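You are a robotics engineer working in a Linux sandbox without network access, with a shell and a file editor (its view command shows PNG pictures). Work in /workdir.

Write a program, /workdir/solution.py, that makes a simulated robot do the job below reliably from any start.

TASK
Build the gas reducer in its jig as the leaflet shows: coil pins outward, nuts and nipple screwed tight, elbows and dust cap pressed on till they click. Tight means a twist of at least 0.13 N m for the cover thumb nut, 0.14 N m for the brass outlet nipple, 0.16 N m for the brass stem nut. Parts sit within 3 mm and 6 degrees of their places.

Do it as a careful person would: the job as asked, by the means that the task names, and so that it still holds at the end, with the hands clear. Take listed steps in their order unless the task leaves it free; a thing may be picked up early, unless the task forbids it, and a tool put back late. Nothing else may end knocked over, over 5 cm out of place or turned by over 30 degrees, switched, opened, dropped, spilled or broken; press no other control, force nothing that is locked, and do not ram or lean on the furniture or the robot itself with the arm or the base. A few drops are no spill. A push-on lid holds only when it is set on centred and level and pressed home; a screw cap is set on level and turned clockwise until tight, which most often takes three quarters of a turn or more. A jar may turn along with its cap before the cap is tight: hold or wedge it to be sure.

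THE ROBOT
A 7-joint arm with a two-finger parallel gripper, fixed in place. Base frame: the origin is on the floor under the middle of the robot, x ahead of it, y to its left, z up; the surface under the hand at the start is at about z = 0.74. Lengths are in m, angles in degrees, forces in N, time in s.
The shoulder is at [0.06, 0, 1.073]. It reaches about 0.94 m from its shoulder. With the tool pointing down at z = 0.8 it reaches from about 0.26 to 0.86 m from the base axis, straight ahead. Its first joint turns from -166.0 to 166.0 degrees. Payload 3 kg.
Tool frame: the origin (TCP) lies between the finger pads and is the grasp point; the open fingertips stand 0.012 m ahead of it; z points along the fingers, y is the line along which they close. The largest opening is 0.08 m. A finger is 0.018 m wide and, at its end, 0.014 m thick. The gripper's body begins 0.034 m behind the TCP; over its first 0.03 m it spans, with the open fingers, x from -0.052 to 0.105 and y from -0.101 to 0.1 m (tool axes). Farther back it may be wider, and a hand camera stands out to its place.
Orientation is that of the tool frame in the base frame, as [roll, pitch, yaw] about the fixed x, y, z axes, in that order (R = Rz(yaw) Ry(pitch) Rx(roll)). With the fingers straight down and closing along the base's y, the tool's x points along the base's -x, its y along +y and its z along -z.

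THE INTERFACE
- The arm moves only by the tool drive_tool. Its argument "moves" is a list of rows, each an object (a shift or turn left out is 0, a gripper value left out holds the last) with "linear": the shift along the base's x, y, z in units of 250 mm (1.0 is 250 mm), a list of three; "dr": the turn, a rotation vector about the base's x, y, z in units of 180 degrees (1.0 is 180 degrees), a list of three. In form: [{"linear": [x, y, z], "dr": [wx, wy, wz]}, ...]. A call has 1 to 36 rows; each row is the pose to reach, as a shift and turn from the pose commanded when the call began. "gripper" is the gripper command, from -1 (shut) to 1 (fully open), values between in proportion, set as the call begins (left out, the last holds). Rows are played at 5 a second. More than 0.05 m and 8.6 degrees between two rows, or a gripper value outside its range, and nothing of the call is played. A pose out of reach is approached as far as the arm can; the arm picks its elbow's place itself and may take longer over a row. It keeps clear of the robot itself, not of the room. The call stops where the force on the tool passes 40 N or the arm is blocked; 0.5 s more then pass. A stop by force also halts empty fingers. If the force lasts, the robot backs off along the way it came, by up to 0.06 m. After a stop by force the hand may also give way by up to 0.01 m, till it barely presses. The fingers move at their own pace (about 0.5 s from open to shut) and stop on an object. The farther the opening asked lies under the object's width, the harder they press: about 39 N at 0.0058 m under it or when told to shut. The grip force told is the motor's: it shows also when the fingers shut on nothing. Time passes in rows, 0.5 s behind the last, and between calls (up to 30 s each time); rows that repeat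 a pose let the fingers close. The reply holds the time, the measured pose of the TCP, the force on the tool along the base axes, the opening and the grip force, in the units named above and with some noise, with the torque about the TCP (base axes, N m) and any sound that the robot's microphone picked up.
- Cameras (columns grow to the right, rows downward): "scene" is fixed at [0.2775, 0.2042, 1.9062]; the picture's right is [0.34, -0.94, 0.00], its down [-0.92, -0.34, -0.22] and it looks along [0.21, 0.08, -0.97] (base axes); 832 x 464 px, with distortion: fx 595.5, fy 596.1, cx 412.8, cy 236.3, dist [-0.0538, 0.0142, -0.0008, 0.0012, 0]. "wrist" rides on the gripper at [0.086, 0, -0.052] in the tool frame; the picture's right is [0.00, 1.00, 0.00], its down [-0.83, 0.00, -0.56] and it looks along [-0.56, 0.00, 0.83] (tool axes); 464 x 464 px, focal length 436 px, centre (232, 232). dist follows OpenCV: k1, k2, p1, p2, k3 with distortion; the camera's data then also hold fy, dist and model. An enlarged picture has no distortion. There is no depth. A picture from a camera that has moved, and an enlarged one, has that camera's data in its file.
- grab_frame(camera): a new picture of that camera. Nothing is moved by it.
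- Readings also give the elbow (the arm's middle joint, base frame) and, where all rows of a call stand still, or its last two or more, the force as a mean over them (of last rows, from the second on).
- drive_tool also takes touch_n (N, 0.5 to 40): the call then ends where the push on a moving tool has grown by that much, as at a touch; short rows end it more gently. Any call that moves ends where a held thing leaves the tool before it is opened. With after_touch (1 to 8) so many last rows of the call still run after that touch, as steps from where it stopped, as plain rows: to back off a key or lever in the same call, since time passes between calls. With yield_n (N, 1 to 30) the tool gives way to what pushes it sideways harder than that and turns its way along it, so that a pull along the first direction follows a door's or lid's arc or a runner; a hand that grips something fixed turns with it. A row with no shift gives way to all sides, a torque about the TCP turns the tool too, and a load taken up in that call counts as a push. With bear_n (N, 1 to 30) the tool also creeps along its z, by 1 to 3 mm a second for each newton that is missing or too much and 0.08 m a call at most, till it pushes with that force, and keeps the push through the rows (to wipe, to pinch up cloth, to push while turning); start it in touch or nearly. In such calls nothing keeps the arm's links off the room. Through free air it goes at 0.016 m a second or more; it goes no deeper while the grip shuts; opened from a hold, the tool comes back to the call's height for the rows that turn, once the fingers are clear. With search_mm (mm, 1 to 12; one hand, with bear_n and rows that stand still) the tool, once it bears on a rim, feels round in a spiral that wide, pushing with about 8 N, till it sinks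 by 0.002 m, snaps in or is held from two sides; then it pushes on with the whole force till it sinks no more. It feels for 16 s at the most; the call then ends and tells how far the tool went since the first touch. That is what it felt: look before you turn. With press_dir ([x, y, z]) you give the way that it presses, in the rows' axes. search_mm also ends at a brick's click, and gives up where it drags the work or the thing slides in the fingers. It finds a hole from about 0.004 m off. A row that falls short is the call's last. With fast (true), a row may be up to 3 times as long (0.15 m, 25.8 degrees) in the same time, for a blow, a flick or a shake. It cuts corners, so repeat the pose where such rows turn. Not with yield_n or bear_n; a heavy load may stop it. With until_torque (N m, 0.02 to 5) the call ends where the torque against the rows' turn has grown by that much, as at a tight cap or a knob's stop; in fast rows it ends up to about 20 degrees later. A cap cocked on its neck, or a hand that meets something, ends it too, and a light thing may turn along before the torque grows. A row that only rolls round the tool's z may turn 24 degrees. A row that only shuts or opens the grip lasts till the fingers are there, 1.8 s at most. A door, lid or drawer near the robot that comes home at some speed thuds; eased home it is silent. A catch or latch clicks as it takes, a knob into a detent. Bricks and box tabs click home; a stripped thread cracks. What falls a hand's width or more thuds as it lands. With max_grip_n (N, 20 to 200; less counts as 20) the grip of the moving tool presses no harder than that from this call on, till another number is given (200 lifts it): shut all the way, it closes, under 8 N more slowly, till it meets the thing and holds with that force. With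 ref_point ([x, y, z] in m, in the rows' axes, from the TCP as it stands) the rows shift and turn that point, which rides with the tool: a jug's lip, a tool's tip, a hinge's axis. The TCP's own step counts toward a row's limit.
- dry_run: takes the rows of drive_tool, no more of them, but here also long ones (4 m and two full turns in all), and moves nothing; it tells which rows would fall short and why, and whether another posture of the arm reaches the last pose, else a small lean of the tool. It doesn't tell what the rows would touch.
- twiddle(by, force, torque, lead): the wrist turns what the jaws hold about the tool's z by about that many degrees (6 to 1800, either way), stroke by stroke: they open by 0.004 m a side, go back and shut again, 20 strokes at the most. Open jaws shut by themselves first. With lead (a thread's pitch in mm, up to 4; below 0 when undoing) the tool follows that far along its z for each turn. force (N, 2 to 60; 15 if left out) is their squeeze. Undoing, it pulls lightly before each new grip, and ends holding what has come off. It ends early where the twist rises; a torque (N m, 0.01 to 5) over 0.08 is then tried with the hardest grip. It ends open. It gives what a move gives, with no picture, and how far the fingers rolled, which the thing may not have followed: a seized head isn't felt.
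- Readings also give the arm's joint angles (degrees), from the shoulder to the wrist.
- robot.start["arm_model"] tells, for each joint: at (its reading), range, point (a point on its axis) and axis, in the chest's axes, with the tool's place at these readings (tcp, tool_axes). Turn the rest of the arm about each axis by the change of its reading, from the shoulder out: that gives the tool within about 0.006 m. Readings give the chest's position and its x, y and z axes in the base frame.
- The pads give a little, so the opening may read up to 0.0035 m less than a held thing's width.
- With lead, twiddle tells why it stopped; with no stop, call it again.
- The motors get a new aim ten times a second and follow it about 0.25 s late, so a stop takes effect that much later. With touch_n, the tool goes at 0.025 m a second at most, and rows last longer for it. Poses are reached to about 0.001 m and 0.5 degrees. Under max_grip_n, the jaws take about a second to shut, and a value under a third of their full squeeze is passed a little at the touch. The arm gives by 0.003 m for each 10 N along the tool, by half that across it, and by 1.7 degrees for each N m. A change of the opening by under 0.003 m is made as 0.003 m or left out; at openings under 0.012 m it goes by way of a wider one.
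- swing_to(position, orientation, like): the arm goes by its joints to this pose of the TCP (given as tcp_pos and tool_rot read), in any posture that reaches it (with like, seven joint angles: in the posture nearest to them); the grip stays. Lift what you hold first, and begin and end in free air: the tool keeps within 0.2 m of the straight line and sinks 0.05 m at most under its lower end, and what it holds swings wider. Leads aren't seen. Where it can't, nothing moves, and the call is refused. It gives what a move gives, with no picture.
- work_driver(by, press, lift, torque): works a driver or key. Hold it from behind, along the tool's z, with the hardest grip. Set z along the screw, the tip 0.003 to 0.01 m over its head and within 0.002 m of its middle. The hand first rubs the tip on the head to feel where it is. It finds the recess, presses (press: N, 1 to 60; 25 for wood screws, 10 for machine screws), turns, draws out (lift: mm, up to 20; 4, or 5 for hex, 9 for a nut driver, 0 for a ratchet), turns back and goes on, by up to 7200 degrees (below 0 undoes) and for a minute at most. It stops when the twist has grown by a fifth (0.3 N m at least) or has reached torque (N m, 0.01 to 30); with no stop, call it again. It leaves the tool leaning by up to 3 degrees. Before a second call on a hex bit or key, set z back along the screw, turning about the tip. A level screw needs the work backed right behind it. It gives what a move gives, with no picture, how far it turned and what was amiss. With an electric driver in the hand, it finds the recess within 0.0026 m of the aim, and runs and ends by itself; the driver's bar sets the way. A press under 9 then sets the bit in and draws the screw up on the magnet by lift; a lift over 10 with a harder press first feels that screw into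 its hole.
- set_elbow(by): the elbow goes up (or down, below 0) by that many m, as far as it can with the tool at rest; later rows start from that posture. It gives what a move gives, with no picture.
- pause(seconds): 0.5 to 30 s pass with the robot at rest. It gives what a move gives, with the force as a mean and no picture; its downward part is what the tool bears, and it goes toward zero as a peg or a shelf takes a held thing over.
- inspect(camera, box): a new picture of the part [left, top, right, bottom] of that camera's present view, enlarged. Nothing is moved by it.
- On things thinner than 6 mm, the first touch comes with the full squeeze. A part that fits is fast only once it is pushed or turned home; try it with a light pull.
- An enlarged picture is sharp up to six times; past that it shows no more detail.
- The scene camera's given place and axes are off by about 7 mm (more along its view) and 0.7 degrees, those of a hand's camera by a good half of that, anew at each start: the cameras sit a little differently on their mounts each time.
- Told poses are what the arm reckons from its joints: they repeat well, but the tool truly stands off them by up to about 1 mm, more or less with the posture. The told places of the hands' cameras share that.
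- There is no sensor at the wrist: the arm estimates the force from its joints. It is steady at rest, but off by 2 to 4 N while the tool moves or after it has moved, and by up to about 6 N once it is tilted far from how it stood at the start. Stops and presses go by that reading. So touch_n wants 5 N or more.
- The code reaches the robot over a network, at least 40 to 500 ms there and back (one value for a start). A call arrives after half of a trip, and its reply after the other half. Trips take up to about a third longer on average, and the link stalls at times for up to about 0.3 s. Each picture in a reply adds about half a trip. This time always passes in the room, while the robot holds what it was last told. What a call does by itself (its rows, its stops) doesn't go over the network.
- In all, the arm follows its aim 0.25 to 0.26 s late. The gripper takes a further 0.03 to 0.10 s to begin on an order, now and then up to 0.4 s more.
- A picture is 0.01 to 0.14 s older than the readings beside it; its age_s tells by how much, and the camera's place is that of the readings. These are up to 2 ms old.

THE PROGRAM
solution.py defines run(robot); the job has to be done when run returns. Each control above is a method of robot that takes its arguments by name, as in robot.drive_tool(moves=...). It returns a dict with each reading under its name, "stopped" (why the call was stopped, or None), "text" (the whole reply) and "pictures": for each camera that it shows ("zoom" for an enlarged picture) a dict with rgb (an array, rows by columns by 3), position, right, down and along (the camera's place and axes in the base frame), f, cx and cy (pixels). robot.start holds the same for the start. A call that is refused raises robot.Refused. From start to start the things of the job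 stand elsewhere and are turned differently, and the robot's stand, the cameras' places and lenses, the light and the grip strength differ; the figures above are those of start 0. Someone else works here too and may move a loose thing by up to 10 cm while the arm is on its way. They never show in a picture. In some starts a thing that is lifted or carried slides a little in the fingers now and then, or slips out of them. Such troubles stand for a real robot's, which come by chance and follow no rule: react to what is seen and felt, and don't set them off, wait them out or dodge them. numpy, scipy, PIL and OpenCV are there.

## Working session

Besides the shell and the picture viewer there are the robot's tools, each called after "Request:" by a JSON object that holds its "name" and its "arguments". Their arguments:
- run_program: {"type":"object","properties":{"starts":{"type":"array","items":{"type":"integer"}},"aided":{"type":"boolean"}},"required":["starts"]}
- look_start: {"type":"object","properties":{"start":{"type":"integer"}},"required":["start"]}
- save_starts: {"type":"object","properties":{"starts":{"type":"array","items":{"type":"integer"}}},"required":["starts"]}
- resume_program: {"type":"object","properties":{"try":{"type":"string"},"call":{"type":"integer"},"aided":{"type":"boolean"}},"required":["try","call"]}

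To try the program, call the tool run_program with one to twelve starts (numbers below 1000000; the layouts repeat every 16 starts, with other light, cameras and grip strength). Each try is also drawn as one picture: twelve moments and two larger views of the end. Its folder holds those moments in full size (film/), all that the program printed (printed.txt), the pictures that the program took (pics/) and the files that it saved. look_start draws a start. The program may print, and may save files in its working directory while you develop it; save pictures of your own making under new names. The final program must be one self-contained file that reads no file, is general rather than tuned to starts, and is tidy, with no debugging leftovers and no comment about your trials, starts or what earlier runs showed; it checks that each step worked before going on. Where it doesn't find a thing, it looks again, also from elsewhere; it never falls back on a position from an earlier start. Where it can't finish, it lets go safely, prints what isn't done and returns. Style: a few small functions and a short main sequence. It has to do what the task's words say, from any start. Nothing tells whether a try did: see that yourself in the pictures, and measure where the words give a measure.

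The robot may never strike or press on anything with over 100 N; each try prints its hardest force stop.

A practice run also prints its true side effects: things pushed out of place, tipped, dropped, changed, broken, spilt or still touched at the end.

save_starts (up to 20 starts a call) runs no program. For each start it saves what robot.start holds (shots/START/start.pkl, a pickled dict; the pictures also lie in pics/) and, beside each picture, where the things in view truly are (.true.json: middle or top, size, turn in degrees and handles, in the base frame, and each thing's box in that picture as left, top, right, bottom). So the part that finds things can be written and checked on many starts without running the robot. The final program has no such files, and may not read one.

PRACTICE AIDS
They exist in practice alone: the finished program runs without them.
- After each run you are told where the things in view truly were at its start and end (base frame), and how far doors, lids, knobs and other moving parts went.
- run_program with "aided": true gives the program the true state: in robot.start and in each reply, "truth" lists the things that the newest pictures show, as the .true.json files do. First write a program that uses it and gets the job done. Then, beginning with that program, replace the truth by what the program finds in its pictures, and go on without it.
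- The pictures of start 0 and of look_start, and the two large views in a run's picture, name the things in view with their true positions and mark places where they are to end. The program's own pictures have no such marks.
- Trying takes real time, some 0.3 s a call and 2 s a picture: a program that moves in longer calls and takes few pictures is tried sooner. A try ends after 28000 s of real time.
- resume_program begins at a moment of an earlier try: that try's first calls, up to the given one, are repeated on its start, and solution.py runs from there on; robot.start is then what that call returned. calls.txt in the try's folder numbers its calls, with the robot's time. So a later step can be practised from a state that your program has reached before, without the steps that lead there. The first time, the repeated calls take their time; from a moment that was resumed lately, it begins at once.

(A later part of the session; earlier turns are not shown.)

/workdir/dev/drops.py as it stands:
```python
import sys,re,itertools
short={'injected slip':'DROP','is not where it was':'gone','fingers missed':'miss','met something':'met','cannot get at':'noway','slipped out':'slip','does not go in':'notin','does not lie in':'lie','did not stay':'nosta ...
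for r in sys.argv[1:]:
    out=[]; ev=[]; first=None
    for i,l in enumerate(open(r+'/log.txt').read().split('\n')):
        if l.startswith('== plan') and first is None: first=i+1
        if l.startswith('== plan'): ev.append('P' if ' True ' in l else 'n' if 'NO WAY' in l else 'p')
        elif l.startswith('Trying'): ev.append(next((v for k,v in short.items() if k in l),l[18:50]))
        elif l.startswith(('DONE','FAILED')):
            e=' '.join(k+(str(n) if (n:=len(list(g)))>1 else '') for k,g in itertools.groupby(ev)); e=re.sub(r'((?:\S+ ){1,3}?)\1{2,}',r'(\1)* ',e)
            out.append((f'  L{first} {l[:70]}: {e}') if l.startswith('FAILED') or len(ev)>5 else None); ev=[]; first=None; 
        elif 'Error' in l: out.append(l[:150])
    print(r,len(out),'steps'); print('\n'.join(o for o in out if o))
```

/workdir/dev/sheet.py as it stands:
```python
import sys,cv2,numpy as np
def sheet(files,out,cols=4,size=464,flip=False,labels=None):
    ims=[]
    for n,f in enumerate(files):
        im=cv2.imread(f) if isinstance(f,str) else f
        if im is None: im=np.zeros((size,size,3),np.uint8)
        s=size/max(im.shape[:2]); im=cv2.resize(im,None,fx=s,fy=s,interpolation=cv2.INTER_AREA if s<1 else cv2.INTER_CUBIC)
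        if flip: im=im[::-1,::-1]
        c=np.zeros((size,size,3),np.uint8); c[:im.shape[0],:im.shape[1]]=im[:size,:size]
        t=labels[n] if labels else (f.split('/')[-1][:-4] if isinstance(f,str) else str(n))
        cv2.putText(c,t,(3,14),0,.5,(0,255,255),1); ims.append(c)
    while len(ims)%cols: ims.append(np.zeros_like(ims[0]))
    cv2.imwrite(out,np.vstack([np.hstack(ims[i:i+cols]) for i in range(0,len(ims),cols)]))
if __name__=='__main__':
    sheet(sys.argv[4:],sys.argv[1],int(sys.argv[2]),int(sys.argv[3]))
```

```bash
cd /workdir; ls -d runs/023*; python dev/drops.py runs/023_start* 2>&1 | cut -c1-260 | head -120
```

```text
runs/023_start22
runs/023_start24
runs/023_start30
runs/023_start48
runs/023_start49
runs/023_start51
runs/023_start52
runs/023_start54
runs/023_start55
runs/023_start57
runs/023_start58
runs/023_start60
runs/023_start22 5 steps

runs/023_start24 5 steps

runs/023_start30 5 steps

runs/023_start48 8 steps
  L24 DONE narrow spring 502.3: P DROP n stop n stop p2 P
runs/023_start49 5 steps
  L88 DONE dust cap 754.9: P DROP p2 P DROP p P
  L149 DONE nipple 987.3: p2 DROP p2 P
  L195 DONE elbow 1652.8: p2 P DROP n p2 P
runs/023_start51 3 steps
  L60 FAILED valve seat no valve seat is to be found: P DROP n stop n stop
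  L140 DONE lever 1495.4: P DROP n P miss P
runs/023_start52 4 steps
  L25 DONE strainer 342.6: P DROP p gone p P
  L60 DONE copper washer 676.4: P DROP n4 met n P
  L176 DONE nipple 1442.8: p2 P DROP n p P
runs/023_start54 6 steps
  L145 FAILED wide spring the arm was stopped: out of reach: P DROP
runs/023_start55 1 steps

runs/023_start57 5 steps
  L42 DONE valve seat 453.7: P DROP n p2 P
  L110 DONE gasket 1191.0: P DROP n P miss P slip P
ValueError: list.remove(x): x not in list
runs/023_start58 2 steps
  L25 DONE strainer 329.7: P DROP n p2 P
  L72 DONE copper washer 625.2: P DROP P miss P miss P
runs/023_start60 3 steps
```

```bash
cd /workdir && for s in 22 55 58 60; do echo "--- $s"; ls runs/023_start$s | head -8 | tr '\n' ' '; tail -3 runs/023_start$s/log.txt | cut -c1-250; done; for s in 22 24 30; do echo "--- $s"; grep -E "tighten|twidd|SLID|ROUGH|FAILED|slid|== rough|== slide|crack|Trying|slide on" runs/023_start$s/log.txt | cut -c1-330; done
```

```text
--- 22
calib.pkl log.txt m001.jpg m002.jpg m003.jpg m004.jpg m005.jpg m006.jpg     #260 drive {'touch_n': 8} t 822.0 [646.6  97.7 753.2] F [1.2, 1.0, 0.1] gap 35.5 0.0 j [ 13  39  -3 115   5  26  -8] 
    #261 drive {'gripper': -1.0} t 823.4 [646.5  97.6 753. ] F [0.9, 0.8, 0.0] gap 28.5 37.2 j [ 13  39  -3 115   5  26  -8] 
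    #263 drive {'touch_n': 8} t 829.4 [670.4  45.7 752.3] F [0.5, 1.3, 1.7] gap 28.5 37.5 j [ 12  41  -7 111   9  29  -2] 
--- 55
calib.pkl chg25.pkl chg26.pkl chg27.pkl chg28.pkl chg29.pkl chg43.pkl chg44.pkl    m85 tumbled [545. -40. 794.] -> [0. 0. 1.] tilt 0 match 0.00 cpu 2.9
   m86 tumbled [653.  51. 810.] -> [0. 0. 1.] tilt 0 match 0.00 cpu 3.4
 rec m87 [1068.  346.] 19 None 1.7
--- 58
calib.pkl chg41.pkl chg42.pkl chg43.pkl chg45.pkl chg47.pkl chg55.pkl chg59.pkl     #320 drive {'touch_n': 8} t 665.1 [474.3 222.3 757.2] F [-0.3, 1.0, 0.9] gap 36.0 0.1 j [ -7  31  28 137 -46  20 -47] 
    #321 drive {'gripper': -1.0} t 666.2 [474.5 222.5 757.7] F [-0.7, 0.5, -0.7] gap 28.2 21.7 j [ -8  32  28 137 -46  20 -47] 
DROP dust cap at [494. 343. 844.] in jig [158. -60. 106.]
--- 60
calib.pkl chg25.pkl chg26.pkl chg27.pkl chg31.pkl chg32.pkl log.txt m001.jpg  rec m77 [178. 497.] 63 None 8.2
 rec m78 [259. 482.] 22 None 4.5
 rec m79 [176. 500.] 64 None 7.9
--- 22
    #114 twidd {'by': 1800, 'force': 15, 'torque': 0.24, 'lead': 1.0} t 327.3 [422.6 496.9 844.3] F [-0.4, 0.8, -1.2] gap 37.2 0.0 j [ 81  34 -29 112  25  41 119] fingers rolled: 1010.0 | strokes: 7
    #115 twidd {'by': 1800, 'force': 15, 'torque': 0.24, 'lead': 1.0} t 388.6 [422.4 496.6 841.3] F [0.3, -0.3, -0.3] gap 37.0 0.1 j [ 81  34 -28 112  26  39 119] fingers rolled: 900.0 | strokes: 6
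    #116 twidd {'by': 1800, 'force': 15, 'torque': 0.24, 'lead': 1.0} t 408.3 [422.4 496.4 841.2] F [1.4, 3.0, -0.5] gap 35.0 0.1 j [ 49  30   4 113  -3  36 -24] fingers rolled: 11.0 | strokes: 2 | stopped: the twist at the wrist rose to the torque asked for
  tighten from yaw 79.5 jig -45.2 z 102.0
  tightened yaw 28.4 torque [-0.14, 0.07, 0.01] grip 37.1 gap 21.7 stopped in row 12: the torque grew by the amount asked; the commanded pose is now the measured one
Trying again, since the part slipped out of the fingers.
    #207 twidd {'by': 1800, 'force': 15, 'torque': 0.21, 'lead': 1.5} t 657.4 [425.5 354.3 822.5] F [1.1, 1.8, -0.1] gap 25.5 0.0 j [ 89  28 -42 133  37  32 119] fingers rolled: 1140.0 | strokes: 7
    #208 twidd {'by': 1800, 'force': 15, 'torque': 0.21, 'lead': 1.5} t 691.7 [425.7 353.3 821.5] F [0.3, 0.1, -0.7] gap 25.3 0.0 j [ 79  24 -32 134  28  28  91] fingers rolled: 320.0 | strokes: 4 | stopped: the twist at the wrist rose to the torque asked for
  tighten from yaw -66.9 jig -45.1 z 82.3
  tightened yaw 40.8 torque [-0.07, -0.13, 0.07] grip 36.7 gap 17.7 stopped in row 4: the torque grew by the amount asked; the commanded pose is now the measured one
== slide valve seat [722.  32. 748.]
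  slid to [710.  29. 809.]
SLID valve seat [722.  32. 748.] [array([711.,  39., 747.])]
== rough [-25.   2.  -0.] w 16 e 0.7 cpu 6
ROUGH False [array([ 71., 654., 747.])]
== slide dust cap [642.  90. 751.]
  slid to [642.  98. 815.]
SLID dust cap [642.  90. 751.] [array([645.,  97., 751.])]
== rough [14. -1.  0.] w 29 e 1.2 cpu 8
--- 24
Trying again, since the part slipped out of the fingers.
Trying again, since the part slipped out of the fingers.
    #182 twidd {'by': 1800, 'force': 15, 'torque': 0.24, 'lead': 1.0} t 442.3 [457.4 390.7 844.8] F [0.2, -2.1, -2.2] gap 35.0 0.0 j [ 76  26 -31 125  24  34 118] fingers rolled: 1020.0 | strokes: 7
    #183 twidd {'by': 1800, 'force': 15, 'torque': 0.24, 'lead': 1.0} t 522.8 [457.7 390.6 841.8] F [1.4, -2.2, 1.0] gap 34.7 0.1 j [ 44  22   1 126   0  31 -16] fingers rolled: 904.0 | strokes: 9 | stopped: the twist at the wrist rose to the torque asked for
  tighten from yaw 60.9 jig -45.1 z 101.8
  tightened yaw 20.9 torque [0.17, 0.27, -0.2] grip 34.9 gap 22.0 
    #238 twidd {'by': 1800, 'force': 15, 'torque': 0.21, 'lead': 1.5} t 685.0 [460.8 248.2 821.3] F [1.4, -1.3, -1.4] gap 25.5 0.0 j [ 77  22 -40 141  32  27 119] fingers rolled: 1090.0 | strokes: 7
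    #239 twidd {'by': 1800, 'force': 15, 'torque': 0.21, 'lead': 1.5} t 727.9 [461.  248.9 818.9] F [0.3, -0.7, 0.9] gap 25.2 0.1 j [ 36  16  -4 142   2  23 -29] fingers rolled: 365.0 | strokes: 5 | stopped: the twist at the wrist rose to the torque asked for
  tighten from yaw 59.3 jig -44.8 z 78.9
  tightened yaw 39.9 torque [0.16, 0.15, 0.19] grip 35.0 gap 17.8 stopped in row 5: the torque grew by the amount asked; the commanded pose is now the measured one
== slide thumb nut [512. 107. 748.]
  slid to [521.  87. 806.]
SLID thumb nut [512. 107. 748.] [array([790., 236., 748.]), array([804., 287., 748.]), array([897.,  51., 748.]), array([515.,  92., 750.])]
== rough [19. -1. -0.] w 17 e 0.9 cpu 6
ROUGH False [array([790., 236., 748.]), array([804., 287., 748.]), array([897.,  51., 748.]), array([ 22., 632., 750.])]
== slide wide spring [592.  57. 750.]
  slid to [604.  62. 810.]
SLID wide spring [592.  57. 750.] [array([595.,  63., 750.])]
== rough [70. -0. -0.] w 19 e 0.8 cpu 8
ROUGH False [array([636.,  30., 750.])]
--- 30
    #125 twidd {'by': 1800, 'force': 15, 'torque': 0.24, 'lead': 1.0} t 330.5 [422.  354.9 841.8] F [-1.8, 1.0, 0.8] gap 34.9 0.0 j [ 89  23 -42 134  31  33 118] fingers rolled: 1010.0 | strokes: 7
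    #126 twidd {'by': 1800, 'force': 15, 'torque': 0.24, 'lead': 1.0} t 395.9 [422.5 354.8 839.1] F [-3.6, 0.6, 0.9] gap 34.7 0.1 j [ 47  17  -3 135   5  29  27] fingers rolled: 790.0 | strokes: 7
    #127 twidd {'by': 1800, 'force': 15, 'torque': 0.24, 'lead': 1.0} t 416.7 [422.3 355.6 839.8] F [-0.3, -0.2, -2.5] gap 34.9 0.1 j [100  29 -52 133  42  36 111] fingers rolled: 64.0 | strokes: 4 | stopped: the twist at the wrist rose to the torque asked for
  tighten from yaw -96.4 jig -45.3 z 101.2
  tightened yaw 39.4 torque [0.19, -0.17, 0.18] grip 26.5 gap 21.8 stopped in row 5: the torque grew by the amount asked; the commanded pose is now the measured one
    #205 twidd {'by': 1800, 'force': 15, 'torque': 0.21, 'lead': 1.5} t 624.4 [424.6 213.9 822. ] F [0.2, -0.1, 0.4] gap 25.4 0.0 j [ 78  15 -42 150  29  21 120] fingers rolled: 1030.0 | strokes: 7
    #206 twidd {'by': 1800, 'force': 15, 'torque': 0.21, 'lead': 1.5} t 667.9 [424.5 213.3 820.2] F [-2.1, -0.8, 0.3] gap 25.4 0.0 j [ 46  11 -14 152   9  18  15] fingers rolled: 416.0 | strokes: 5 | stopped: the twist at the wrist rose to the torque asked for
  tighten from yaw 8.6 jig -45.0 z 81.6
  tightened yaw 36.7 torque [-0.16, 0.05, 0.06] grip 27.2 gap 18.2 stopped in row 8: the torque grew by the amount asked; the commanded pose is now the measured one
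== slide lever [559.  77. 745.]
  slid to [562.  86. 807.]
SLID lever [559.  77. 745.] [array([559.,  78., 745.])]
== rough [-44.   1.   1.] w 12 e 2.5 cpu 5
ROUGH False [array([114., 490., 745.])]
== slide narrow spring [645.  25. 748.]
  slid to [642.  14. 808.]
SLID narrow spring [645.  25. 748.] [array([644.,  25., 748.])]
== rough [64.  0.  0.] w 13 e 0.6 cpu 7
ROUGH False [array([593., -11., 748.])]
```

```bash
cd /workdir && for s in 22 24 30 48 49 51 52 54 55 57 58 60; do echo "$s $(stat -c '%y' runs/023_start$s/calib.pkl | cut -c12-19) $(stat -c '%y' runs/023_start$s/log.txt | cut -c12-19) $(ls runs/023_start$s | grep -v -E 'jpg|pkl' | tr '\n' ' ') $(tail -1 runs/023_start$s/log.txt | cut -c1-60)"; done; df -h /workdir /tmp | cat; du -sh runs; free -m; cat /sys/fs/cgroup/memory.max /sys/fs/cgroup/memory.events 2>/dev/null
```

```text
22 04:43:49 05:06:38 log.txt pics printed.txt solution.py      #263 drive {'touch_n': 8} t 829.4 [670.4  45.7 752.3] F 
24 04:43:54 05:18:40 calls.txt film film.png log.txt pics printed.txt solution.py  END real 2200 cpu 226 robot 900.1
30 04:43:57 05:17:11 calls.txt film film.png log.txt pics printed.txt solution.py  END real 2109 cpu 193 robot 814.0
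48 04:44:35 05:32:21 calls.txt film film.png log.txt pics printed.txt solution.py  END real 2995 cpu 529 robot 1334.2
49 04:46:35 05:33:06 calls.txt film film.png log.txt pics printed.txt solution.py  END real 2986 cpu 410 robot 1658.8
51 04:46:30 05:32:53 calls.txt film film.png log.txt pics printed.txt solution.py  END real 2981 cpu 466 robot 1500.9
52 04:44:55 05:31:33 calls.txt film film.png log.txt pics printed.txt solution.py  END real 2945 cpu 497 robot 1444.7
54 04:45:50 05:25:38 calls.txt film film.png log.txt pics printed.txt solution.py  END real 2542 cpu 430 robot 981.6
55 04:46:31 05:05:48 log.txt pics printed.txt solution.py   rec m87 [1068.  346.] 19 None 1.7
57 04:44:11 05:38:02 calls.txt film film.png log.txt pics printed.txt solution.py  END real 3361 cpu 714 robot 1516.8
58 04:44:45 05:16:46 log.txt pics printed.txt solution.py  DROP dust cap at [494. 343. 844.] in jig [158. -60. 106.]
60 04:45:09 05:06:38 log.txt pics printed.txt solution.py   rec m79 [176. 500.] 64 None 7.9
Filesystem      Size  Used Avail Use% Mounted on
/dev/vda        252G  8.9G   73G  11% /
/dev/vda        252G  8.9G   73G  11% /
7.4G	runs
               total        used        free      shared  buff/cache   available
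Mem:            3984         378        2895          13         956        3606
Swap:              0           0           0
```

```bash
cd /workdir && echo "--- 54"; grep -n -A40 "DROP wide spring" runs/023_start54/log.txt | cut -c1-220 | grep -v " rec m" | tail -32; echo "--- 57"; grep -n -A200 "DROP main\|DROP diaph" runs/023_start57/log.txt | cut -c1-250 | head -70
```

```text
--- 54
158-   m85 tumbled [219. 777. 765.] -> [222. 736. 821.] tilt 39 match 0.17 cpu 4.1
159-   m86 changes []
160-   m87 changes [(351, 57)]
161-   m88 tumbled [375. 340. 739.] -> [368. 330. 744.] tilt 90 match 0.54 cpu 4.8
162-   m89 tumbled [197. 532. 739.] -> [ 0.  0. 10.] tilt 0 match 0.00 cpu 4.6
163-   m90 tumbled [371. 330. 739.] -> [369. 328. 758.] tilt 90 match 0.41 cpu 3.3
164-   m91 tumbled [368. 330. 732.] -> [370. 329. 751.] tilt 89 match 0.40 cpu 2.8
165-   m92 second look [369. 330. 747.] tilt 90 match 0.37
166-    #329 drive {'gripper': 1.0} t 980.4 [ 422.   380.7 1021.9] F [0.5, -0.2, 0.6] gap 80.1 0.0 j [164 -58 -91 100 -48 108  25] out of reach, approached as far as the arm can: row 4 (row 4: joint 1 at its end (1 is at
167-FAILED wide spring the arm was stopped: out of reach
168-    #330 drive {'gripper': 1.0} t 981.6 [ 423.9  380.2 1083.5] F [-0.3, -0.6, -0.3] gap 80.1 0.0 j [163 -47 -92  96 -39 108  19] out of reach, approached as far as the arm can: row 2 (row 2: joint 1 at its end (1 is 
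169-Traceback (most recent call last):
170-  File "solution.py", line 1603, in fit_part
171-    if advance(bench, thing, step, troubles == 3):
172-       ~~~~~~~^^^^^^^^^^^^^^^^^^^^^^^^^^^^^^^^^^^
173-  File "solution.py", line 1583, in advance
174-    return install(bench, thing, step, way)
175-  File "solution.py", line 1791, in install
176-    return _install(bench,thing,step,way)
177-  File "solution.py", line 1550, in install
178-    bring(bench, thing, way, step.slack - step.stop)
179-    ~~~~~^^^^^^^^^^^^^^^^^^^^^^^^^^^^^^^^^^^^^^^^^^^
180-  File "solution.py", line 1786, in bring
181-    raise Trouble('injected slip')
182-<run_path>.Trouble: injected slip
183-
184-During handling of the above exception, another exception occurred:
185-
186-Traceback (most recent call last):
187-  File "solution.py", line 1801, in run
188-    try: fit_part(bench,step); print('DONE',step.part.name,robot.t)
189-         ~~~~~~~~^^^^^^^^^^^^
--- 57
185:DROP diaphragm at [370. 520. 876.] in jig [-108.   28.  136.]
186-Trying again, since injected slip.
187- rec m94 [326. 548.] 47 None 0.1
188- rec m95 [467. 519.] 11 None 0.1
189- rec m96 [333. 541.] 39 None 0.1
190- rec m97 [329. 546.] 44 None 0.1
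191- rec m98 [470. 516.] 12 None 0.1
192- rec m99 [317. 553.] 62 None 0.1
193-   m100 changes [(256, 0), (199, 175), (380, 136)]
194-   m101 tumbled [127. 477. 850.] -> [0. 0. 8.] tilt 0 match 0.00 cpu 15.2
195-   m102 tumbled [180. 570. 850.] -> [0. 0. 8.] tilt 0 match 0.00 cpu 24.5
196-   m103 tumbled [ 29. 589. 742.] -> [0. 0. 8.] tilt 0 match 0.00 cpu 21.9
197-   m104 changes []
198-   m105 changes [(363, 394), (118, 462), (182, 215)]
199-   m106 tumbled [366. 516. 850.] -> [345. 496. 846.] tilt 67 match 0.50 cpu 17.7
200-   m107 tumbled [526. 581. 772.] -> [411. 511. 794.] tilt 67 match 0.27 cpu 18.3
201-   m108 tumbled [446. 421. 762.] -> [371. 509. 819.] tilt 70 match 0.31 cpu 26.3
202-   m109 tumbled [316. 547. 740.] -> [370. 517. 815.] tilt 59 match 0.40 cpu 24.9
203-   m110 tumbled [345. 496. 834.] -> [370. 517. 815.] tilt 59 match 0.42 cpu 27.6
204-   m111 second look [370. 517. 816.] tilt 59 match 0.36
205-   m112 d [-0.2  -0.24 -0.  ] [ 0.   -0.   -0.02] match 0.34
206-== plan diaphragm False t 1469.7 # 408 at [370. 517. 816.] tilt 59 NO WAY
207-== rough [40. 26.  1.] w 70 e 7.0 cpu 5
208-   m113 look d [ 0.3  0.2 -0. ] match 0.39
209-    #413 drive {'touch_n': 8} t 1489.8 [393.6 503.5 820.7] F [-1.3, 1.6, -2.5] gap 75.9 0.1 j [44 44 12 90 -1 72 16] 
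210-    #414 drive {'gripper': -1.0} t 1492.4 [404.2 517.  833.3] F [-0.6, 0.6, -6.5] gap 33.9 45.5 j [43 41 13 94  1 64 15] stopped in row 2: the force on the tool passed its limit at 43 N (the readings are from after the stop); the commanded pose i
211-    #415 drive {'gripper': -1.0} t 1494.1 [405.3 516.6 834.5] F [-4.3, -5.2, -2.0] gap 37.4 44.3 j [42 40 14 96  1 61 15] stopped in row 1: the force on the tool passed its limit at 40 N (the readings are from after the stop); the commanded pose 
212-    #416 drive {} t 1501.4 [396.3 521.1 836.1] F [-11.6, -1.9, 2.3] gap 36.7 44.2 j [ 40  36  16 105   6  48  12] stopped in row 1: the force on the tool passed its limit at 40 N (the readings are from after the stop); the commanded pose is now t
213-    #417 drive {'gripper': 0.14} t 1504.0 [397.6 521.3 836.1] F [-1.7, -2.4, -7.2] gap 44.4 16.4 j [ 40  35  15 105   5  48  13] stopped in row 1: the force on the tool passed its limit at 40 N (the readings are from after the stop); the commande
214-    #418 drive {'gripper': 0.14} t 1506.6 [395.7 521.1 836.1] F [-1.7, 0.4, -2.8] gap 44.1 0.0 j [ 41  35  15 106   5  47  14] stopped in row 2: the force on the tool passed its limit at 40 N (the readings are from after the stop); the commanded 
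215-    #420 drive {'gripper': 1.0} t 1512.0 [395.3 524.6 856. ] F [-2.8, -0.4, -3.6] gap 79.8 0.0 j [ 40  32  16 109   7  43  12] out of reach, approached as far as the arm can: row 1 (row 1: the arm can't take that pose from this posture; short by 
216-Trying again, since the arm was stopped: stopped in row 2: the force on the tool passed its limit at 40 N (the readings are from after the stop); the commanded pose is now the measured one.
217-    #421 drive {'gripper': 0.99} t 1514.2 [395.5 525.6 854.1] F [2.4, -2.4, -6.8] gap 80.1 0.3 j [ 40  32  16 109   6  43  14] stopped in row 2: the force on the tool passed its limit at 40 N (the readings are from after the stop); the commanded 
218-Traceback (most recent call last):
219-  File "solution.py", line 1603, in fit_part
220-    if advance(bench, thing, step, troubles == 3):
221-       ~~~~~~~^^^^^^^^^^^^^^^^^^^^^^^^^^^^^^^^^^^
222-  File "solution.py", line 1585, in advance
223-    start_over(bench, thing)
224-    ~~~~~~~~~~^^^^^^^^^^^^^^
225-  File "solution.py", line 1515, in start_over
226-    bench.search(thing.part, count, places)
227-    ~~~~~~~~~~~~^^^^^^^^^^^^^^^^^^^^^^^^^^^
228-  File "solution.py", line 1240, in search
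229-    look(near)
230-    ~~~~^^^^^^
231-  File "solution.py", line 1237, in look
232-    while len(self.loose(part)) < count and (view := next(views, None)):
233-                                                     ~~~~^^^^^^^^^^^^^
234-  File "solution.py", line 1077, in sweep
235-    self.look_from(spots.pop(min(choice, key=lambda i: norm((spots[i][1] - self.arm.pose)[:3, 3])))[1])
236-    ~~~~~~~~~~~~~~^^^^^^^^^^^^^^^^^^^^^^^^^^^^^^^^^^^^^^^^^^^^^^^^^^^^^^^^^^^^^^^^^^^^^^^^^^^^^^^^^^^^^
237-  File "solution.py", line 1049, in look_from
238-    self.arm.go(*route(self.arm, lifted(tool, hand_points(80), relief, 10), relief), gap=80)
239-    ~~~~~~~~~~~^^^^^^^^^^^^^^^^^^^^^^^^^^^^^^^^^^^^^^^^^^^^^^^^^^^^^^^^^^^^^^^^^^^^^^^^^^^^^
240-  File "solution.py", line 687, in go
241-    raise Trouble(f'the arm was stopped: {self.stopped}')
242-<run_path>.Trouble: the arm was stopped: stopped in row 2: the force on the tool passed its limit at 40 N (the readings are from after the stop); the commanded pose is now the measured one
243-
244-During handling of the above exception, another exception occurred:
245-
246-Traceback (most recent call last):
247-  File "solution.py", line 1703, in run
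248-    try: f(robot)
249-         ~^^^^^^^
250-  File "solution.py", line 1801, in run
251-    try: fit_part(bench,step); print('DONE',step.part.name,robot.t)
252-         ~~~~~~~~^^^^^^^^^^^^
253-  File "solution.py", line 1611, in fit_part
254-    start_over(bench, thing)
```

```bash
cd /workdir && grep -E "^    #3(1[0-9]|2[0-9]) " runs/023_start54/log.txt | cut -c1-420 | tail -5; sed -n '300,330p' runs/023_start54/calls.txt | cut -c1-170; python dev/sheet.py /tmp/s.png 4 400 runs/023_start57/m100.jpg runs/023_start57/m105.jpg runs/023_start57/m111.jpg runs/023_start57/m113.jpg runs/023_start57/film/*1[01]*
```

```text
    #329 drive {'gripper': 1.0} t 980.4 [ 422.   380.7 1021.9] F [0.5, -0.2, 0.6] gap 80.1 0.0 j [164 -58 -91 100 -48 108  25] out of reach, approached as far as the arm can: row 4 (row 4: joint 1 at its end (1 is at the shoulder); short by 0.033 m and 5.0 degrees)
300 799.3 s inspect
301 822.0 s drive_tool
302 822.8 s grab_frame
303 823.7 s inspect
304 840.9 s drive_tool
305 841.2 s grab_frame
306 841.9 s inspect
307 854.6 s inspect
308 872.3 s drive_tool
309 873.1 s grab_frame
310 874.1 s inspect
311 884.1 s drive_tool
312 884.5 s grab_frame
313 885.4 s inspect
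314 902.9 s drive_tool
315 903.2 s grab_frame
316 908.1 s drive_tool
317 908.5 s grab_frame
318 909.8 s inspect
319 927.6 s drive_tool
320 928.5 s inspect
321 949.1 s drive_tool
322 949.5 s inspect
323 962.7 s drive_tool
324 964.0 s drive_tool
325 964.2 s inspect
326 975.8 s drive_tool
327 977.0 s drive_tool
328 977.8 s grab_frame
329 980.4 s drive_tool
330 981.6 s drive_tool
```

View /workdir/runs/023_start57/film.png

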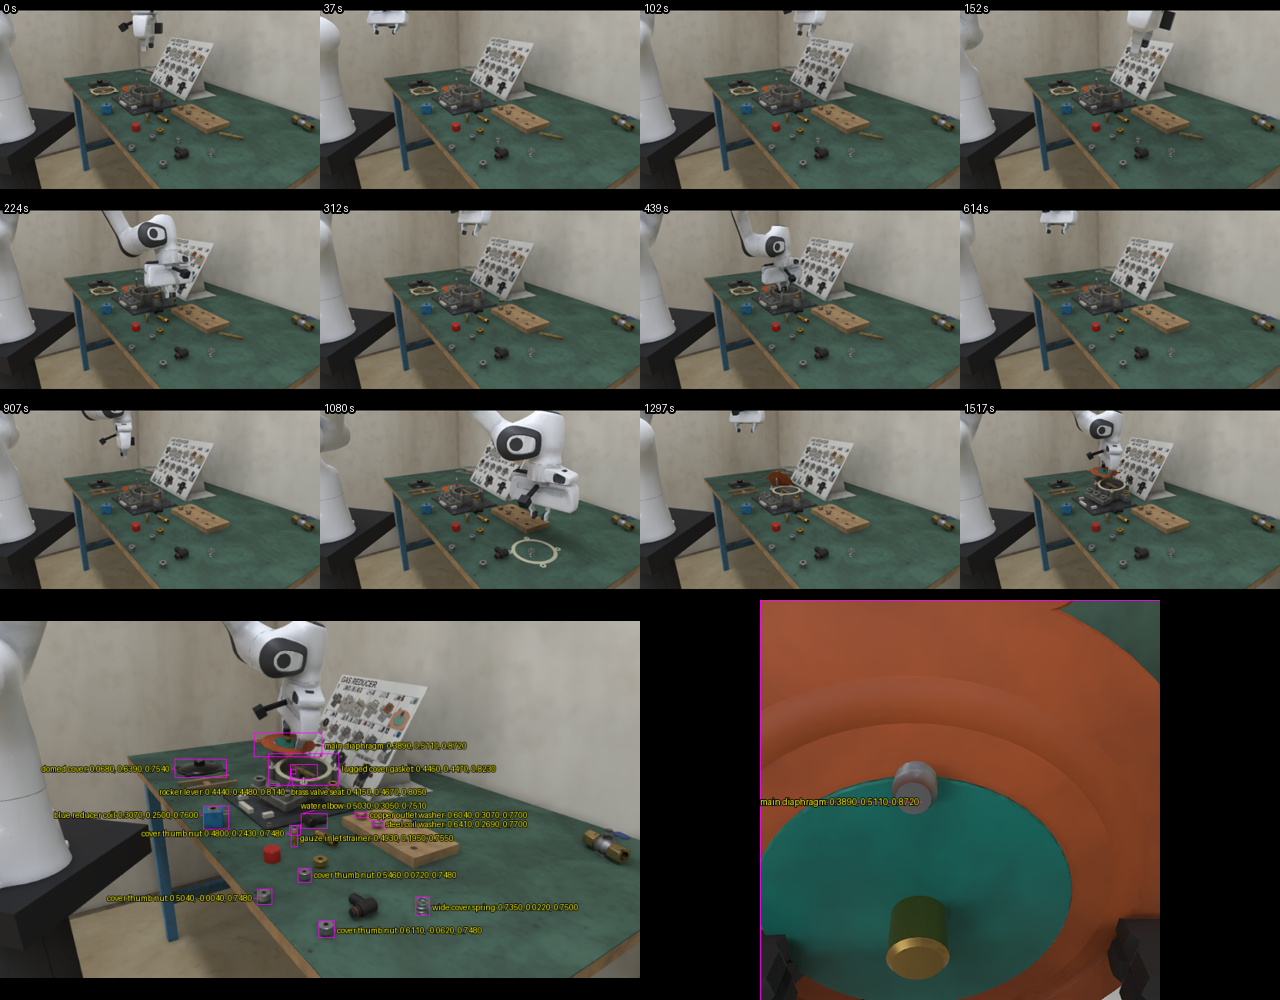

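```bash
cd /workdir && for s in 51 55 60; do echo "--- $s"; grep -n -A75 "DROP" runs/023_start$s/log.txt | grep -v " rec m.*None" | cut -c1-215 | grep -v "changes \[\]" | awk -v s=$s '(s==51 && NR<62) || (s!=51)' | tail -45; done 2>&1 | head -135
```

```text
--- 51
44-    #123 drive {'touch_n': 8} t 296.1 [622.4 -15.2 761.6] F [2.8, 2.3, 1.2] gap 11.7 36.3 j [  2  64 -15  68  29 104  10] stopped in row 3: TOUCH
45-    #124 drive {'bear_n': 8, 'search_mm': 3, 'press_dir': [0, 0, -1]} t 313.4 [619.7 -13.3 761.4] F [-1.3, -4.7, 7.7] gap 11.7 35.7 j [  0  63 -14  70  29 102  11] the tool went since the first touch: [-0.0029, 0
46-  lowered False off [-2.5  1.5  6.4] z 6.4
47-   m29 hand d [-1.6  0.7  1.1] [-0.  -1.2 -0.5] drift [-0. -0.  0.] matches [0.   0.43 0.51 0.5 ]
48-    #128 drive {'touch_n': 8} t 319.0 [623.1 -11.8 757.7] F [1.7, 1.7, 3.6] gap 11.7 36.0 j [  0  65 -13  66  28 104  11] stopped in row 3: TOUCH
49-  lowered True off [1.2 3.4 0.9] z 0.9
50-== plan narrow spring True t 321.5 # 131 at [614. -10. 748.] tilt 0 tool [135.  -0.   0.] -> [445. 402. 763.] [135.   0.   0.] w 13.5 e 0.0 cpu 0.3
51-   m30 look d [-2.6  5.2  0. ] match 0.50
52-    #136 drive {'touch_n': 8} t 335.0 [611.   -4.3 754.5] F [0.8, -0.4, 1.2] gap 20.5 0.0 j [  -9   34    7  124  -11   22 -128] 
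53-    #137 drive {'gripper': -1.0} t 336.4 [610.9  -4.3 754.4] F [0.2, -0.4, 1.1] gap 12.9 36.0 j [  -9   34    7  124  -11   22 -128] 
54-   m31 hand d [-0.4  0.1 -0.7] [0.3 0.1 0.2] drift [-0.2  0.  -0.3] matches [0.62 0.48 0.41 0.52]
55-    #141 drive {'touch_n': 8} t 346.6 [444.7 403.1 777.6] F [-0.9, 2.8, 0.8] gap 12.9 36.2 j [ 30  33  15 123 -19  26 -76] 
56-  lowered True off [-0.6  0.3 -0.2] z 23.8
57-   m32 d [ 0.04 -0.2   0.  ] [ 0. -0. -0.] match 0.45
58-   m33 check d [0.3 0.  0.3] [ 0.5 -0.1  0. ] drift [-0.3  0.1 -0.3] matches [0.49 0.49 0.39 0.38]
59-DONE narrow spring 359.6
60-== plan valve seat True t 359.6 # 148 at [776. 213. 748.] tilt 0 tool [156.  -0.   0.] -> [401. 446. 764.] [150.  -0.   0.] w 16 e 1.5 cpu 0.7
61-   m34 look d [-0.2  0.9  0. ] match 0.84
62-    #152 drive {'touch_n': 8} t 371.1 [775.7 214.3 761.1] F [-0.3, 0.3, -0.1] gap 22.5 0.1 j [   7   62   14   70  -16   50 -132] 
63-    #153 drive {'gripper': -1.0} t 372.5 [775.6 214.2 761.2] F [-0.6, 0.3, -0.3] gap 14.5 35.5 j [   7   62   14   70  -16   50 -132] 
64:DROP valve seat at [552. 396. 857.] in jig [110.  71. 118.]
65-    #156 drive {'gripper': 1.0} t 380.3 [551.9 396.6 856.8] F [1.3, 0.8, 0.4] gap 79.8 0.1 j [  16   37   24  101   -8   54 -111] heard: thud
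66-Trying again, since injected slip.
67- rec m35 [130. 488.] 87 ('gasket', 0.77, 'tilt', 0) 4.5
69-   m37 changes [(413, 265)]
70-   m38 tumbled [  6. 716. 741.] -> [0. 0. 9.] tilt 0 match 0.00 cpu 5.7
72-   m40 changes [(92, 192), (93, 225), (111, 165)]
73-   m41 tumbled [507. 392. 743.] -> [513. 391. 732.] tilt 103 match 0.37 cpu 5.8
74-   m42 tumbled [512. 415. 743.] -> [504. 391. 759.] tilt 106 match 0.40 cpu 5.7
75-   m43 tumbled [475. 379. 795.] -> [467. 367. 859.] tilt 18 match 0.33 cpu 5.7
77-   m45 tumbled [504. 391. 747.] -> [496. 395. 753.] tilt 92 match 0.61 cpu 6.1
78-   m46 second look [496. 395. 754.] tilt 92 match 0.46
79-   m47 d [ 0.05  0.15 -0.  ] [ 0.   -0.   -0.02] match 0.45
80-== plan valve seat False t 470.4 # 188 at [496. 395. 754.] tilt 92 NO WAY
81-== rough NONE cpu 5
82-== slide valve seat [496. 395. 754.]
83-    #190 drive {'gripper': -1.0} t 486.8 [509.7 395.6 807.3] F [3.6, 3.2, 0.0] gap 39.3 0.1 j [   7   42   32  108   -5   47 -118] stopped in row 2: the force on the tool passed its limit at 40 N (the readings ar
84-Trying again, since the arm was stopped: stopped in row 2: the force on the tool passed its limit at 40 N (the readings are from after the stop); the commanded pose is now the measured one.
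85-    #193 set_e {'by': 0.2} t 490.6 [509.6 394.4 836.7] F [0.4, 1.1, 1.2] gap 39.8 0.0 j [  30   33    7  108   18   51 -132] out of reach, approached as far as the arm can: row 1
89-   m51 changes [(93, 192), (92, 225), (107, 162)]
90-   m52 tumbled [507. 392. 743.] -> [517. 392. 717.] tilt 103 match 0.36 cpu 6.0
91-   m53 tumbled [513. 414. 743.] -> [510. 391. 740.] tilt 105 match 0.40 cpu 6.1
92-   m54 tumbled [485. 375. 769.] -> [483. 361. 816.] tilt 44 match 0.28 cpu 6.4
94-   m56 tumbled [510. 391. 728.] -> [496. 395. 753.] tilt 90 match 0.69 cpu 5.6
95-   m57 second look [496. 395. 754.] tilt 90 match 0.44
--- 55
58-   m41 check d [-0.4 -0.1 -0.3] [ 0.2 -0.3  0. ] drift [-0.1 -0.1 -0.1] matches [0.55 0.55 0.56 0.42]
59-DONE strainer 346.5
60-== plan copper washer True t 346.5 # 145 at [ 636. -187.  769.] tilt 0 tool [-32.  -0.  -0.] -> [502.   0. 788.] [-30.   0.   0.] w 25 e 1.9 cpu 0.8
61-   m42 look d [ 0.5 -1.1 -0. ] match 0.72
62-    #149 drive {'touch_n': 8} t 358.0 [ 636.2 -188.3  779.9] F [2.0, -0.7, 0.9] gap 31.6 0.0 j [  8  41 -26 112  30  34  -7] 
63-    #150 drive {'gripper': -1.0} t 359.4 [ 636.1 -188.3  779.9] F [2.0, -0.3, 0.2] gap 22.2 41.9 j [  8  41 -26 112  31  34  -6] 
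64:DROP copper washer at [503.   0. 846.] in jig [ -0. -98. 106.]
65-Trying again, since injected slip.
66-    #156 set_e {'by': 0.2} t 369.1 [502.5  -0.2 859.7] F [1.5, 0.2, -1.0] gap 80.0 0.1 j [ 35   9 -34 144  14  35  18] out of reach, approached as far as the arm can: row 1
71-   m47 tumbled [ 636. -187.  769.] -> [0. 0. 1.] tilt 0 match 0.00 cpu 3.1
72-   m48 changes [(294, 66), (303, 30), (303, 102)]
73-   m49 tumbled [499.  -0. 770.] -> [500.   1. 786.] tilt 5 match 0.84 cpu 3.6
74-   m50 tumbled [475.  -7. 756.] -> [500.   1. 787.] tilt 5 match 0.85 cpu 3.4
75-   m51 tumbled [515.  15. 770.] -> [499.   3. 776.] tilt 23 match 0.49 cpu 3.5
76-   m52 tumbled [500.   1. 775.] -> [501.   1. 787.] tilt 3 match 0.79 cpu 3.5
77-   m53 second look [501.   1. 789.] tilt 5 match 0.66
78-   m54 d [ 0.08 -0.22 -0.01] [-0.   -0.    0.02] match 0.41
79-== plan copper washer True t 424.3 # 181 at [501.   1. 789.] tilt 5 tool [129.  -0.  -2.] -> [502.  -0. 788.] [135.   5.  -0.] w 25 e 3.1 cpu 0.4
80-   m55 look d [ 0.2 -0.8 -0. ] match 0.58
81-    #185 drive {'touch_n': 8} t 436.9 [501.3  -0.2 800.6] F [0.6, -0.4, 2.4] gap 32.1 0.4 j [  12   16   -9  148   17   14 -142] 
82-    #186 drive {'gripper': -1.0} t 438.2 [500.9   0.1 800.7] F [-0.1, 0.2, 1.4] gap 0.0 32.4 j [  11   16   -9  149   18   14 -143] 
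83-Trying again, since the fingers missed the copper washer.
88-   m60 tumbled [ 636. -187.  769.] -> [0. 0. 1.] tilt 0 match 0.00 cpu 3.8
89-   m61 changes [(226, 0), (65, 152), (296, 66)]
90-   m62 tumbled [491. -51. 786.] -> [0. 0. 1.] tilt 0 match 0.00 cpu 1.7
91-   m63 tumbled [610. -90. 792.] -> [0. 0. 1.] tilt 0 match 0.00 cpu 3.7
92-   m64 tumbled [497.   1. 770.] -> [503.   0. 785.] tilt 1 match 0.75 cpu 3.5
93-   m65 tumbled [503.   0. 773.] -> [503.   1. 786.] tilt 3 match 0.82 cpu 3.2
94-   m66 second look [503.   0. 788.] tilt 4 match 0.61
95-   m67 d [-1.02  0.8  -0.  ] [0.  0.  0.1] match 0.41
96-== plan copper washer False t 496.1 # 213 at [503.   0. 788.] tilt 4 NO WAY
97-== rough [123.   0.   0.] w 25 e 6.1 cpu 5
98-   m68 look d [-0.  -0.7 -0. ] match 0.48
99-    #218 drive {'touch_n': 8} t 513.1 [501.1   3.2 799.8] F [-0.2, 0.1, 1.2] gap 32.0 0.1 j [  -6   16    5  148   -7   15 -118] 
100-    #219 drive {'gripper': -1.0} t 514.1 [501.    3.3 799.8] F [0.2, -0.1, 1.9] gap 8.3 0.4 j [  -6   16    5  148   -7   16 -118] heard: thud | stopped in row 1: the force on the tool passed its limit at 40 N (
101-    #220 drive {'gripper': -1.0} t 515.5 [500.7   3.2 799.9] F [1.0, 0.8, -0.1] gap 0.0 32.0 j [  -6   16    5  148   -7   15 -118] 
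102-Trying again, since the fingers missed the copper washer.
107-   m73 tumbled [ 636. -187.  769.] -> [0. 0. 1.] tilt 0 match 0.00 cpu 3.7
109- rec m75 [375. -63.] 12 ('thumb nut', 0.58, 'tilt', 0) 2.7
111-   m77 d [ 0.21  0.2  -0.01] [ 0.   -0.   -0.04] match 0.41
116-   m82 tumbled [ 636. -187.  769.] -> [ 641. -186.  749.] tilt 30 match 0.25 cpu 3.5
117-   m83 changes [(226, 0), (196, 95), (240, 342)]
118-   m84 tumbled [491. -52. 784.] -> [0. 0. 1.] tilt 0 match 0.00 cpu 1.6
119-   m85 tumbled [545. -40. 794.] -> [0. 0. 1.] tilt 0 match 0.00 cpu 2.9
120-   m86 tumbled [653.  51. 810.] -> [0. 0. 1.] tilt 0 match 0.00 cpu 3.4
--- 60
69-    #164 drive {'gripper': -1.0} t 399.9 [690.1  94.  759.4] F [1.0, -1.4, 1.0] gap 14.0 37.5 j [   1   66    9   59   -1   91 -168] 
70-   m48 hand d [-0.4 -0.8 -0.5] [-0.2  0.1 -0.3] drift [ 0. -0. -0.] matches [0.   0.9  0.9  0.94]
71-    #169 drive {'touch_n': 8} t 412.3 [223.5 632.2 756.9] F [2.0, -4.4, -0.7] gap 14.3 37.6 j [ 93  56  -7  87 -52  66 -42] 
72-  lowered True off [ 0.1 -0.   0.9] z 0.9
73-    #172 set_e {'by': 0.2} t 416.0 [223.  632.4 785. ] F [0.6, -2.2, -4.1] gap 23.1 0.1 j [ 93  52  -7  89 -52  67 -43] out of reach, approached as far as the arm can: row 1
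74-== plan valve seat True t 416.0 # 173 at [234. 630. 748.] tilt 0 tool [135.  -0.   0.] -> [473. 377. 765.] [135.  -0.  -0.] w 16 e 1.4 cpu 0.9
75-   m49 look d [1.  0.2 0. ] match 0.85
76-    #177 drive {'touch_n': 8} t 425.8 [234.5 630.1 760.9] F [-1.3, -1.2, -0.6] gap 22.9 0.0 j [ 65  46  10 100 -13  35 -52] 
77-    #178 drive {'gripper': -1.0} t 427.2 [234.6 630.  761. ] F [-0.4, -2.1, -0.4] gap 14.6 37.7 j [ 64  46  11 101 -13  35 -52] 
78-   m50 hand d [ 0.1 -0.5  0.1] [-0.4  0.3 -0. ] drift [-0.2  0.3 -0.2] matches [0.57 0.78 0.77 0.76]
79-    #182 drive {'touch_n': 8} t 436.6 [472.  377.2 785.5] F [1.4, -0.6, 0.4] gap 14.6 37.8 j [ 35  31   7 124  -8  25 -87] 
80-  lowered True off [ 0.   0.3 -0.3] z 24.5
81-   m51 d [-0.12  0.27 -0.  ] [ 0. -0. -0.] match 0.46
82-   m52 check d [ 0.1 -0.   0.1] [-0.1  0.4 -0. ] drift [0.1 0.7 0.1] matches [0.57 0.87 0.85 0.88]
83-DONE valve seat 450.3
84-== plan lever True t 450.3 # 189 at [323. 229. 746.] tilt 0 tool [79. -0. -0.] -> [496. 355. 782.] [-45.   0.   0.] w 11.2 e 4.3 cpu 0.2
85-   m53 look d [-0.5 -0.6  0. ] match 0.48
86-    #193 drive {'touch_n': 8} t 460.9 [324.3 240.1 753.2] F [0.8, -1.2, -1.3] gap 17.7 0.0 j [ 42  20   0 160  -3   0 -34] 
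87-    #194 drive {'gripper': -1.0} t 462.4 [324.4 240.2 753.3] F [0.6, -3.0, -0.3] gap 11.2 38.4 j [ 42  19   0 160  -3   1 -34] 
88:DROP lever at [324. 240. 801.] in jig [ -40. -203.   61.]
89-Trying again, since injected slip.
90- rec m54 [325. 228.] 42 ('lever', 0.57, 'tilt', 0) 4.9
91-   m55 d [0.05 0.   0.  ] [ 0. -0. -0.] match 0.45
92-== plan lever True t 481.8 # 205 at [324. 228. 746.] tilt 0 tool [80. -0.  0.] -> [496. 355. 782.] [-45.   0.   0.] w 11.2 e 4.3 cpu 0.2
93-   m56 look d [-0.5 -0.1  0. ] match 0.45
94-    #209 drive {'touch_n': 8} t 492.9 [325.9 240.4 753.9] F [1.1, -2.5, 0.5] gap 18.2 0.1 j [ 43  19  -1 160   1   1 -38] 
95-    #210 drive {'gripper': -1.0} t 494.4 [325.9 240.3 754. ] F [0.9, -0.9, 0.0] gap 11.2 38.3 j [ 42  19   1 160   1   1 -39] 
96-   m57 hand d [ 0.9  0.6 -0.1] [-0.5 -2.7 -0. ] drift [-0.2 -0.3 -0.1] matches [0.42 0.35 0.44 0.43]
97-    #215 drive {'touch_n': 8} t 506.5 [505.4 344.4 796.9] F [3.4, -2.0, 4.2] gap 11.2 37.6 j [ 51  30 -12 122  18  30  69] 
98-  lowered True off [ 0.6 -0.1  1.7] z 43.7
99-   m58 d [-0.19 -0.09 -0.01] [0.   0.   0.02] match 0.48
100-   m59 check d [-0.1  0.2 -0.1] [-0.5  0.7  0.1] drift [-0.3 -0.4 -0.1] matches [0.5  0.57 0.57 0.5 ]
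101-DONE lever 524.8
102-    dry would fall short: row 29 (row 29: joint 7 at its end (1 is at the shoulder); short by 0.012 m and 105.0 degrees; another posture of the arm reaches the last pose)
103-    dry would fall short: row 29 (row 29: joint 7 at its end (1 is at the shoulder); short by 0.012 m and 95.0 degrees; another posture of the arm reaches the last pose)
104-== plan gasket True t 524.8 # 226 at [207. 452. 753.] tilt 0 tool [33. -0. -0.] -> [495. 355. 801.] [45. -0.  0.] w 11.2 e 0.1 cpu 0.2
105-   m60 look d [-0.7 -0.2  0. ] match 0.71
106-    #230 drive {'touch_n': 8} t 537.1 [240.8 399.3 759.9] F [3.0, -1.7, -1.1] gap 17.7 0.1 j [ 64  23   1 146  -2  10  34] 
107-    #231 drive {'gripper': -1.0} t 538.6 [240.8 399.2 760. ] F [2.9, -1.7, -1.1] gap 10.4 37.9 j [ 64  23   1 146  -2  10  34] 
108:DROP gasket at [240. 399. 803.] in jig [-211. -149.   63.]
109-Trying again, since injected slip.
112- rec m63 [156. 422.] 22 ('thumb nut', 0.35, 'tilt', 91) 3.0
```

```bash
cd /workdir && grep -A7 "== slide" runs/023_start30/log.txt runs/023_start24/log.txt -h | grep -E "slid|#" | cut -c1-260; echo; sed -n '/L60/p' /dev/null; sed -n 95,112p runs/023_start51/log.txt | cut -c1-200; echo --- 60; sed -n '108,135p' runs/023_start60/log.txt | cut -c1-160
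```

```text
== slide lever [559.  77. 745.]
    #218 drive {'gripper': -1.0} t 701.6 [557.8  78.8 773. ] F [-1.9, 0.6, 2.0] gap 0.0 19.9 j [  16   27   -6  134   13   20 -123] 
    #219 drive {'touch_n': 8} t 703.3 [558.3  78.2 764.9] F [-0.9, 1.4, 2.5] gap 0.0 20.0 j [  16   28   -6  133   13   20 -123] stopped in row 6: TOUCH
    #220 drive {'bear_n': 5, 'press_dir': [0, 0, -1]} t 705.4 [561.9  86.2 765.4] F [-2.5, 1.3, 0.5] gap 0.0 0.0 j [  17   29   -6  132   13   20 -122] stopped in row 7: the force on the tool passed its limit at 40 N (the readings are from after the stop); the
  slid to [562.  86. 807.]
== slide narrow spring [645.  25. 748.]
    #244 drive {'gripper': -1.0} t 762.9 [650.9  23.3 779. ] F [-2.7, -1.6, 0.8] gap 0.0 20.6 j [ 14  36 -11 116  14  31   8] 
    #245 drive {'touch_n': 8} t 765.0 [651.7  22.2 770.2] F [-1.0, 0.7, -0.3] gap 0.0 20.4 j [ 14  37 -11 115  14  30   7] stopped in row 6: TOUCH
    #246 drive {'bear_n': 5, 'press_dir': [0, 0, -1]} t 767.0 [644.6  15.7 773. ] F [0.7, 2.4, 8.8] gap 0.0 21.6 j [ 13  36 -11 117  14  30   6] 
  slid to [642.  14. 808.]
== slide thumb nut [512. 107. 748.]
    #251 drive {'gripper': -1.0} t 756.8 [516.5  98.3 778.3] F [0.4, -2.0, -2.6] gap 0.0 27.0 j [  16   23   -3  141   10   17 -118] 
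    #252 drive {'touch_n': 8} t 758.6 [517.4  98.7 768.5] F [-0.3, -3.4, 0.2] gap 0.0 27.4 j [  15   24   -2  141   10   16 -118] stopped in row 6: TOUCH
    #253 drive {'bear_n': 5, 'press_dir': [0, 0, -1]} t 760.6 [523.2  87.8 769.1] F [3.0, 0.5, 3.5] gap 0.0 27.1 j [  14   24   -2  140   10   16 -120] 
  slid to [521.  87. 806.]
== slide wide spring [592.  57. 750.]
    #277 drive {'gripper': -1.0} t 819.8 [599.7  51.7 782.7] F [1.1, -0.1, -1.1] gap 0.0 20.0 j [ 15  30  -9 126  12  26  12] 
    #278 drive {'touch_n': 8} t 822.2 [600.7  51.8 772.6] F [2.3, -1.2, -0.3] gap 0.0 19.1 j [ 15  31  -8 126  12  25  12] stopped in row 6: TOUCH
    #279 drive {'bear_n': 5, 'press_dir': [0, 0, -1]} t 824.4 [604.3  61.8 772.7] F [1.6, -7.2, 5.9] gap 0.0 19.6 j [ 16  32  -8 125  12  25  13] 
  slid to [604.  62. 810.]

   m57 second look [496. 395. 754.] tilt 90 match 0.44
   m58 d [ 0.76 -0.67  0.01] [-0.   -0.   -0.62] match 0.45
== plan valve seat False t 563.0 # 219 at [496. 395. 754.] tilt 90 NO WAY
== rough NONE cpu 5
== slide valve seat [496. 395. 754.]
    #222 drive {'gripper': -1.0} t 582.3 [512.4 395.9 796.8] F [1.6, 2.3, -0.4] gap 38.0 0.1 j [ 48  37 -12 109  42  48  48] stopped in row 3: the force on the tool passed its limit at 45 N (the readi
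Trying again, since the arm was stopped: stopped in row 3: the force on the tool passed its limit at 45 N (the readings are from after the stop); the commanded pose is now the measured one.
    #225 set_e {'by': 0.2} t 585.7 [511.2 395.  825.3] F [-0.6, -1.5, -0.4] gap 38.2 0.1 j [ 48  33 -12 110  40  50  50] out of reach, approached as far as the arm can: row 1
   m59 changes []
   m60 changes []
   m61 changes []
   m62 changes [(92, 192), (233, 341), (90, 225)]
   m63 tumbled [506. 392. 743.] -> [518. 392. 714.] tilt 105 match 0.36 cpu 6.4
   m64 tumbled [425. 494. 805.] -> [398. 504. 839.] tilt 19 match 0.21 cpu 5.2
   m65 tumbled [500. 412. 783.] -> [0. 0. 9.] tilt 0 match 0.00 cpu 5.2
   m66 changes [(308, 214), (301, 237), (208, 150)]
   m67 tumbled [ 61. 481. 751.] -> [ 86. 483. 775.] tilt 100 match 0.43 cpu 6.3
   m68 tumbled [ 70. 502. 751.] -> [ 95. 482. 772.] tilt 79 match 0.41 cpu 6.0
--- 60
DROP gasket at [240. 399. 803.] in jig [-211. -149.   63.]
Trying again, since injected slip.
 rec m61 [235. 408.] 64 None 8.2
 rec m62 [178. 497.] 64 None 7.3
 rec m63 [156. 422.] 22 ('thumb nut', 0.35, 'tilt', 91) 3.0
 rec m64 [259. 481.] 22 ('valve seat', 0.31, 'tilt', 91) 4.1
 rec m65 [259. 481.] 22 None 4.2
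 rec m66 [151. 427.] 16 ('thumb nut', 0.31, 'tilt', 87) 2.6
 rec m67 [149. 432.] 12 None 2.3
 rec m68 [235. 408.] 64 None 10.1
 rec m69 [177. 498.] 64 None 7.6
 rec m70 [259. 481.] 22 None 3.9
 rec m71 [149. 432.] 12 None 2.2
 rec m72 [236. 406.] 63 None 9.4
 rec m73 [177. 497.] 64 None 7.7
 rec m74 [259. 482.] 23 None 4.0
 rec m75 [148. 431.] 13 ('thumb nut', 0.33, 'tilt', 91) 2.3
 rec m76 [236. 407.] 63 None 9.2
 rec m77 [178. 497.] 63 None 8.2
 rec m78 [259. 482.] 22 None 4.5
 rec m79 [176. 500.] 64 None 7.9
```

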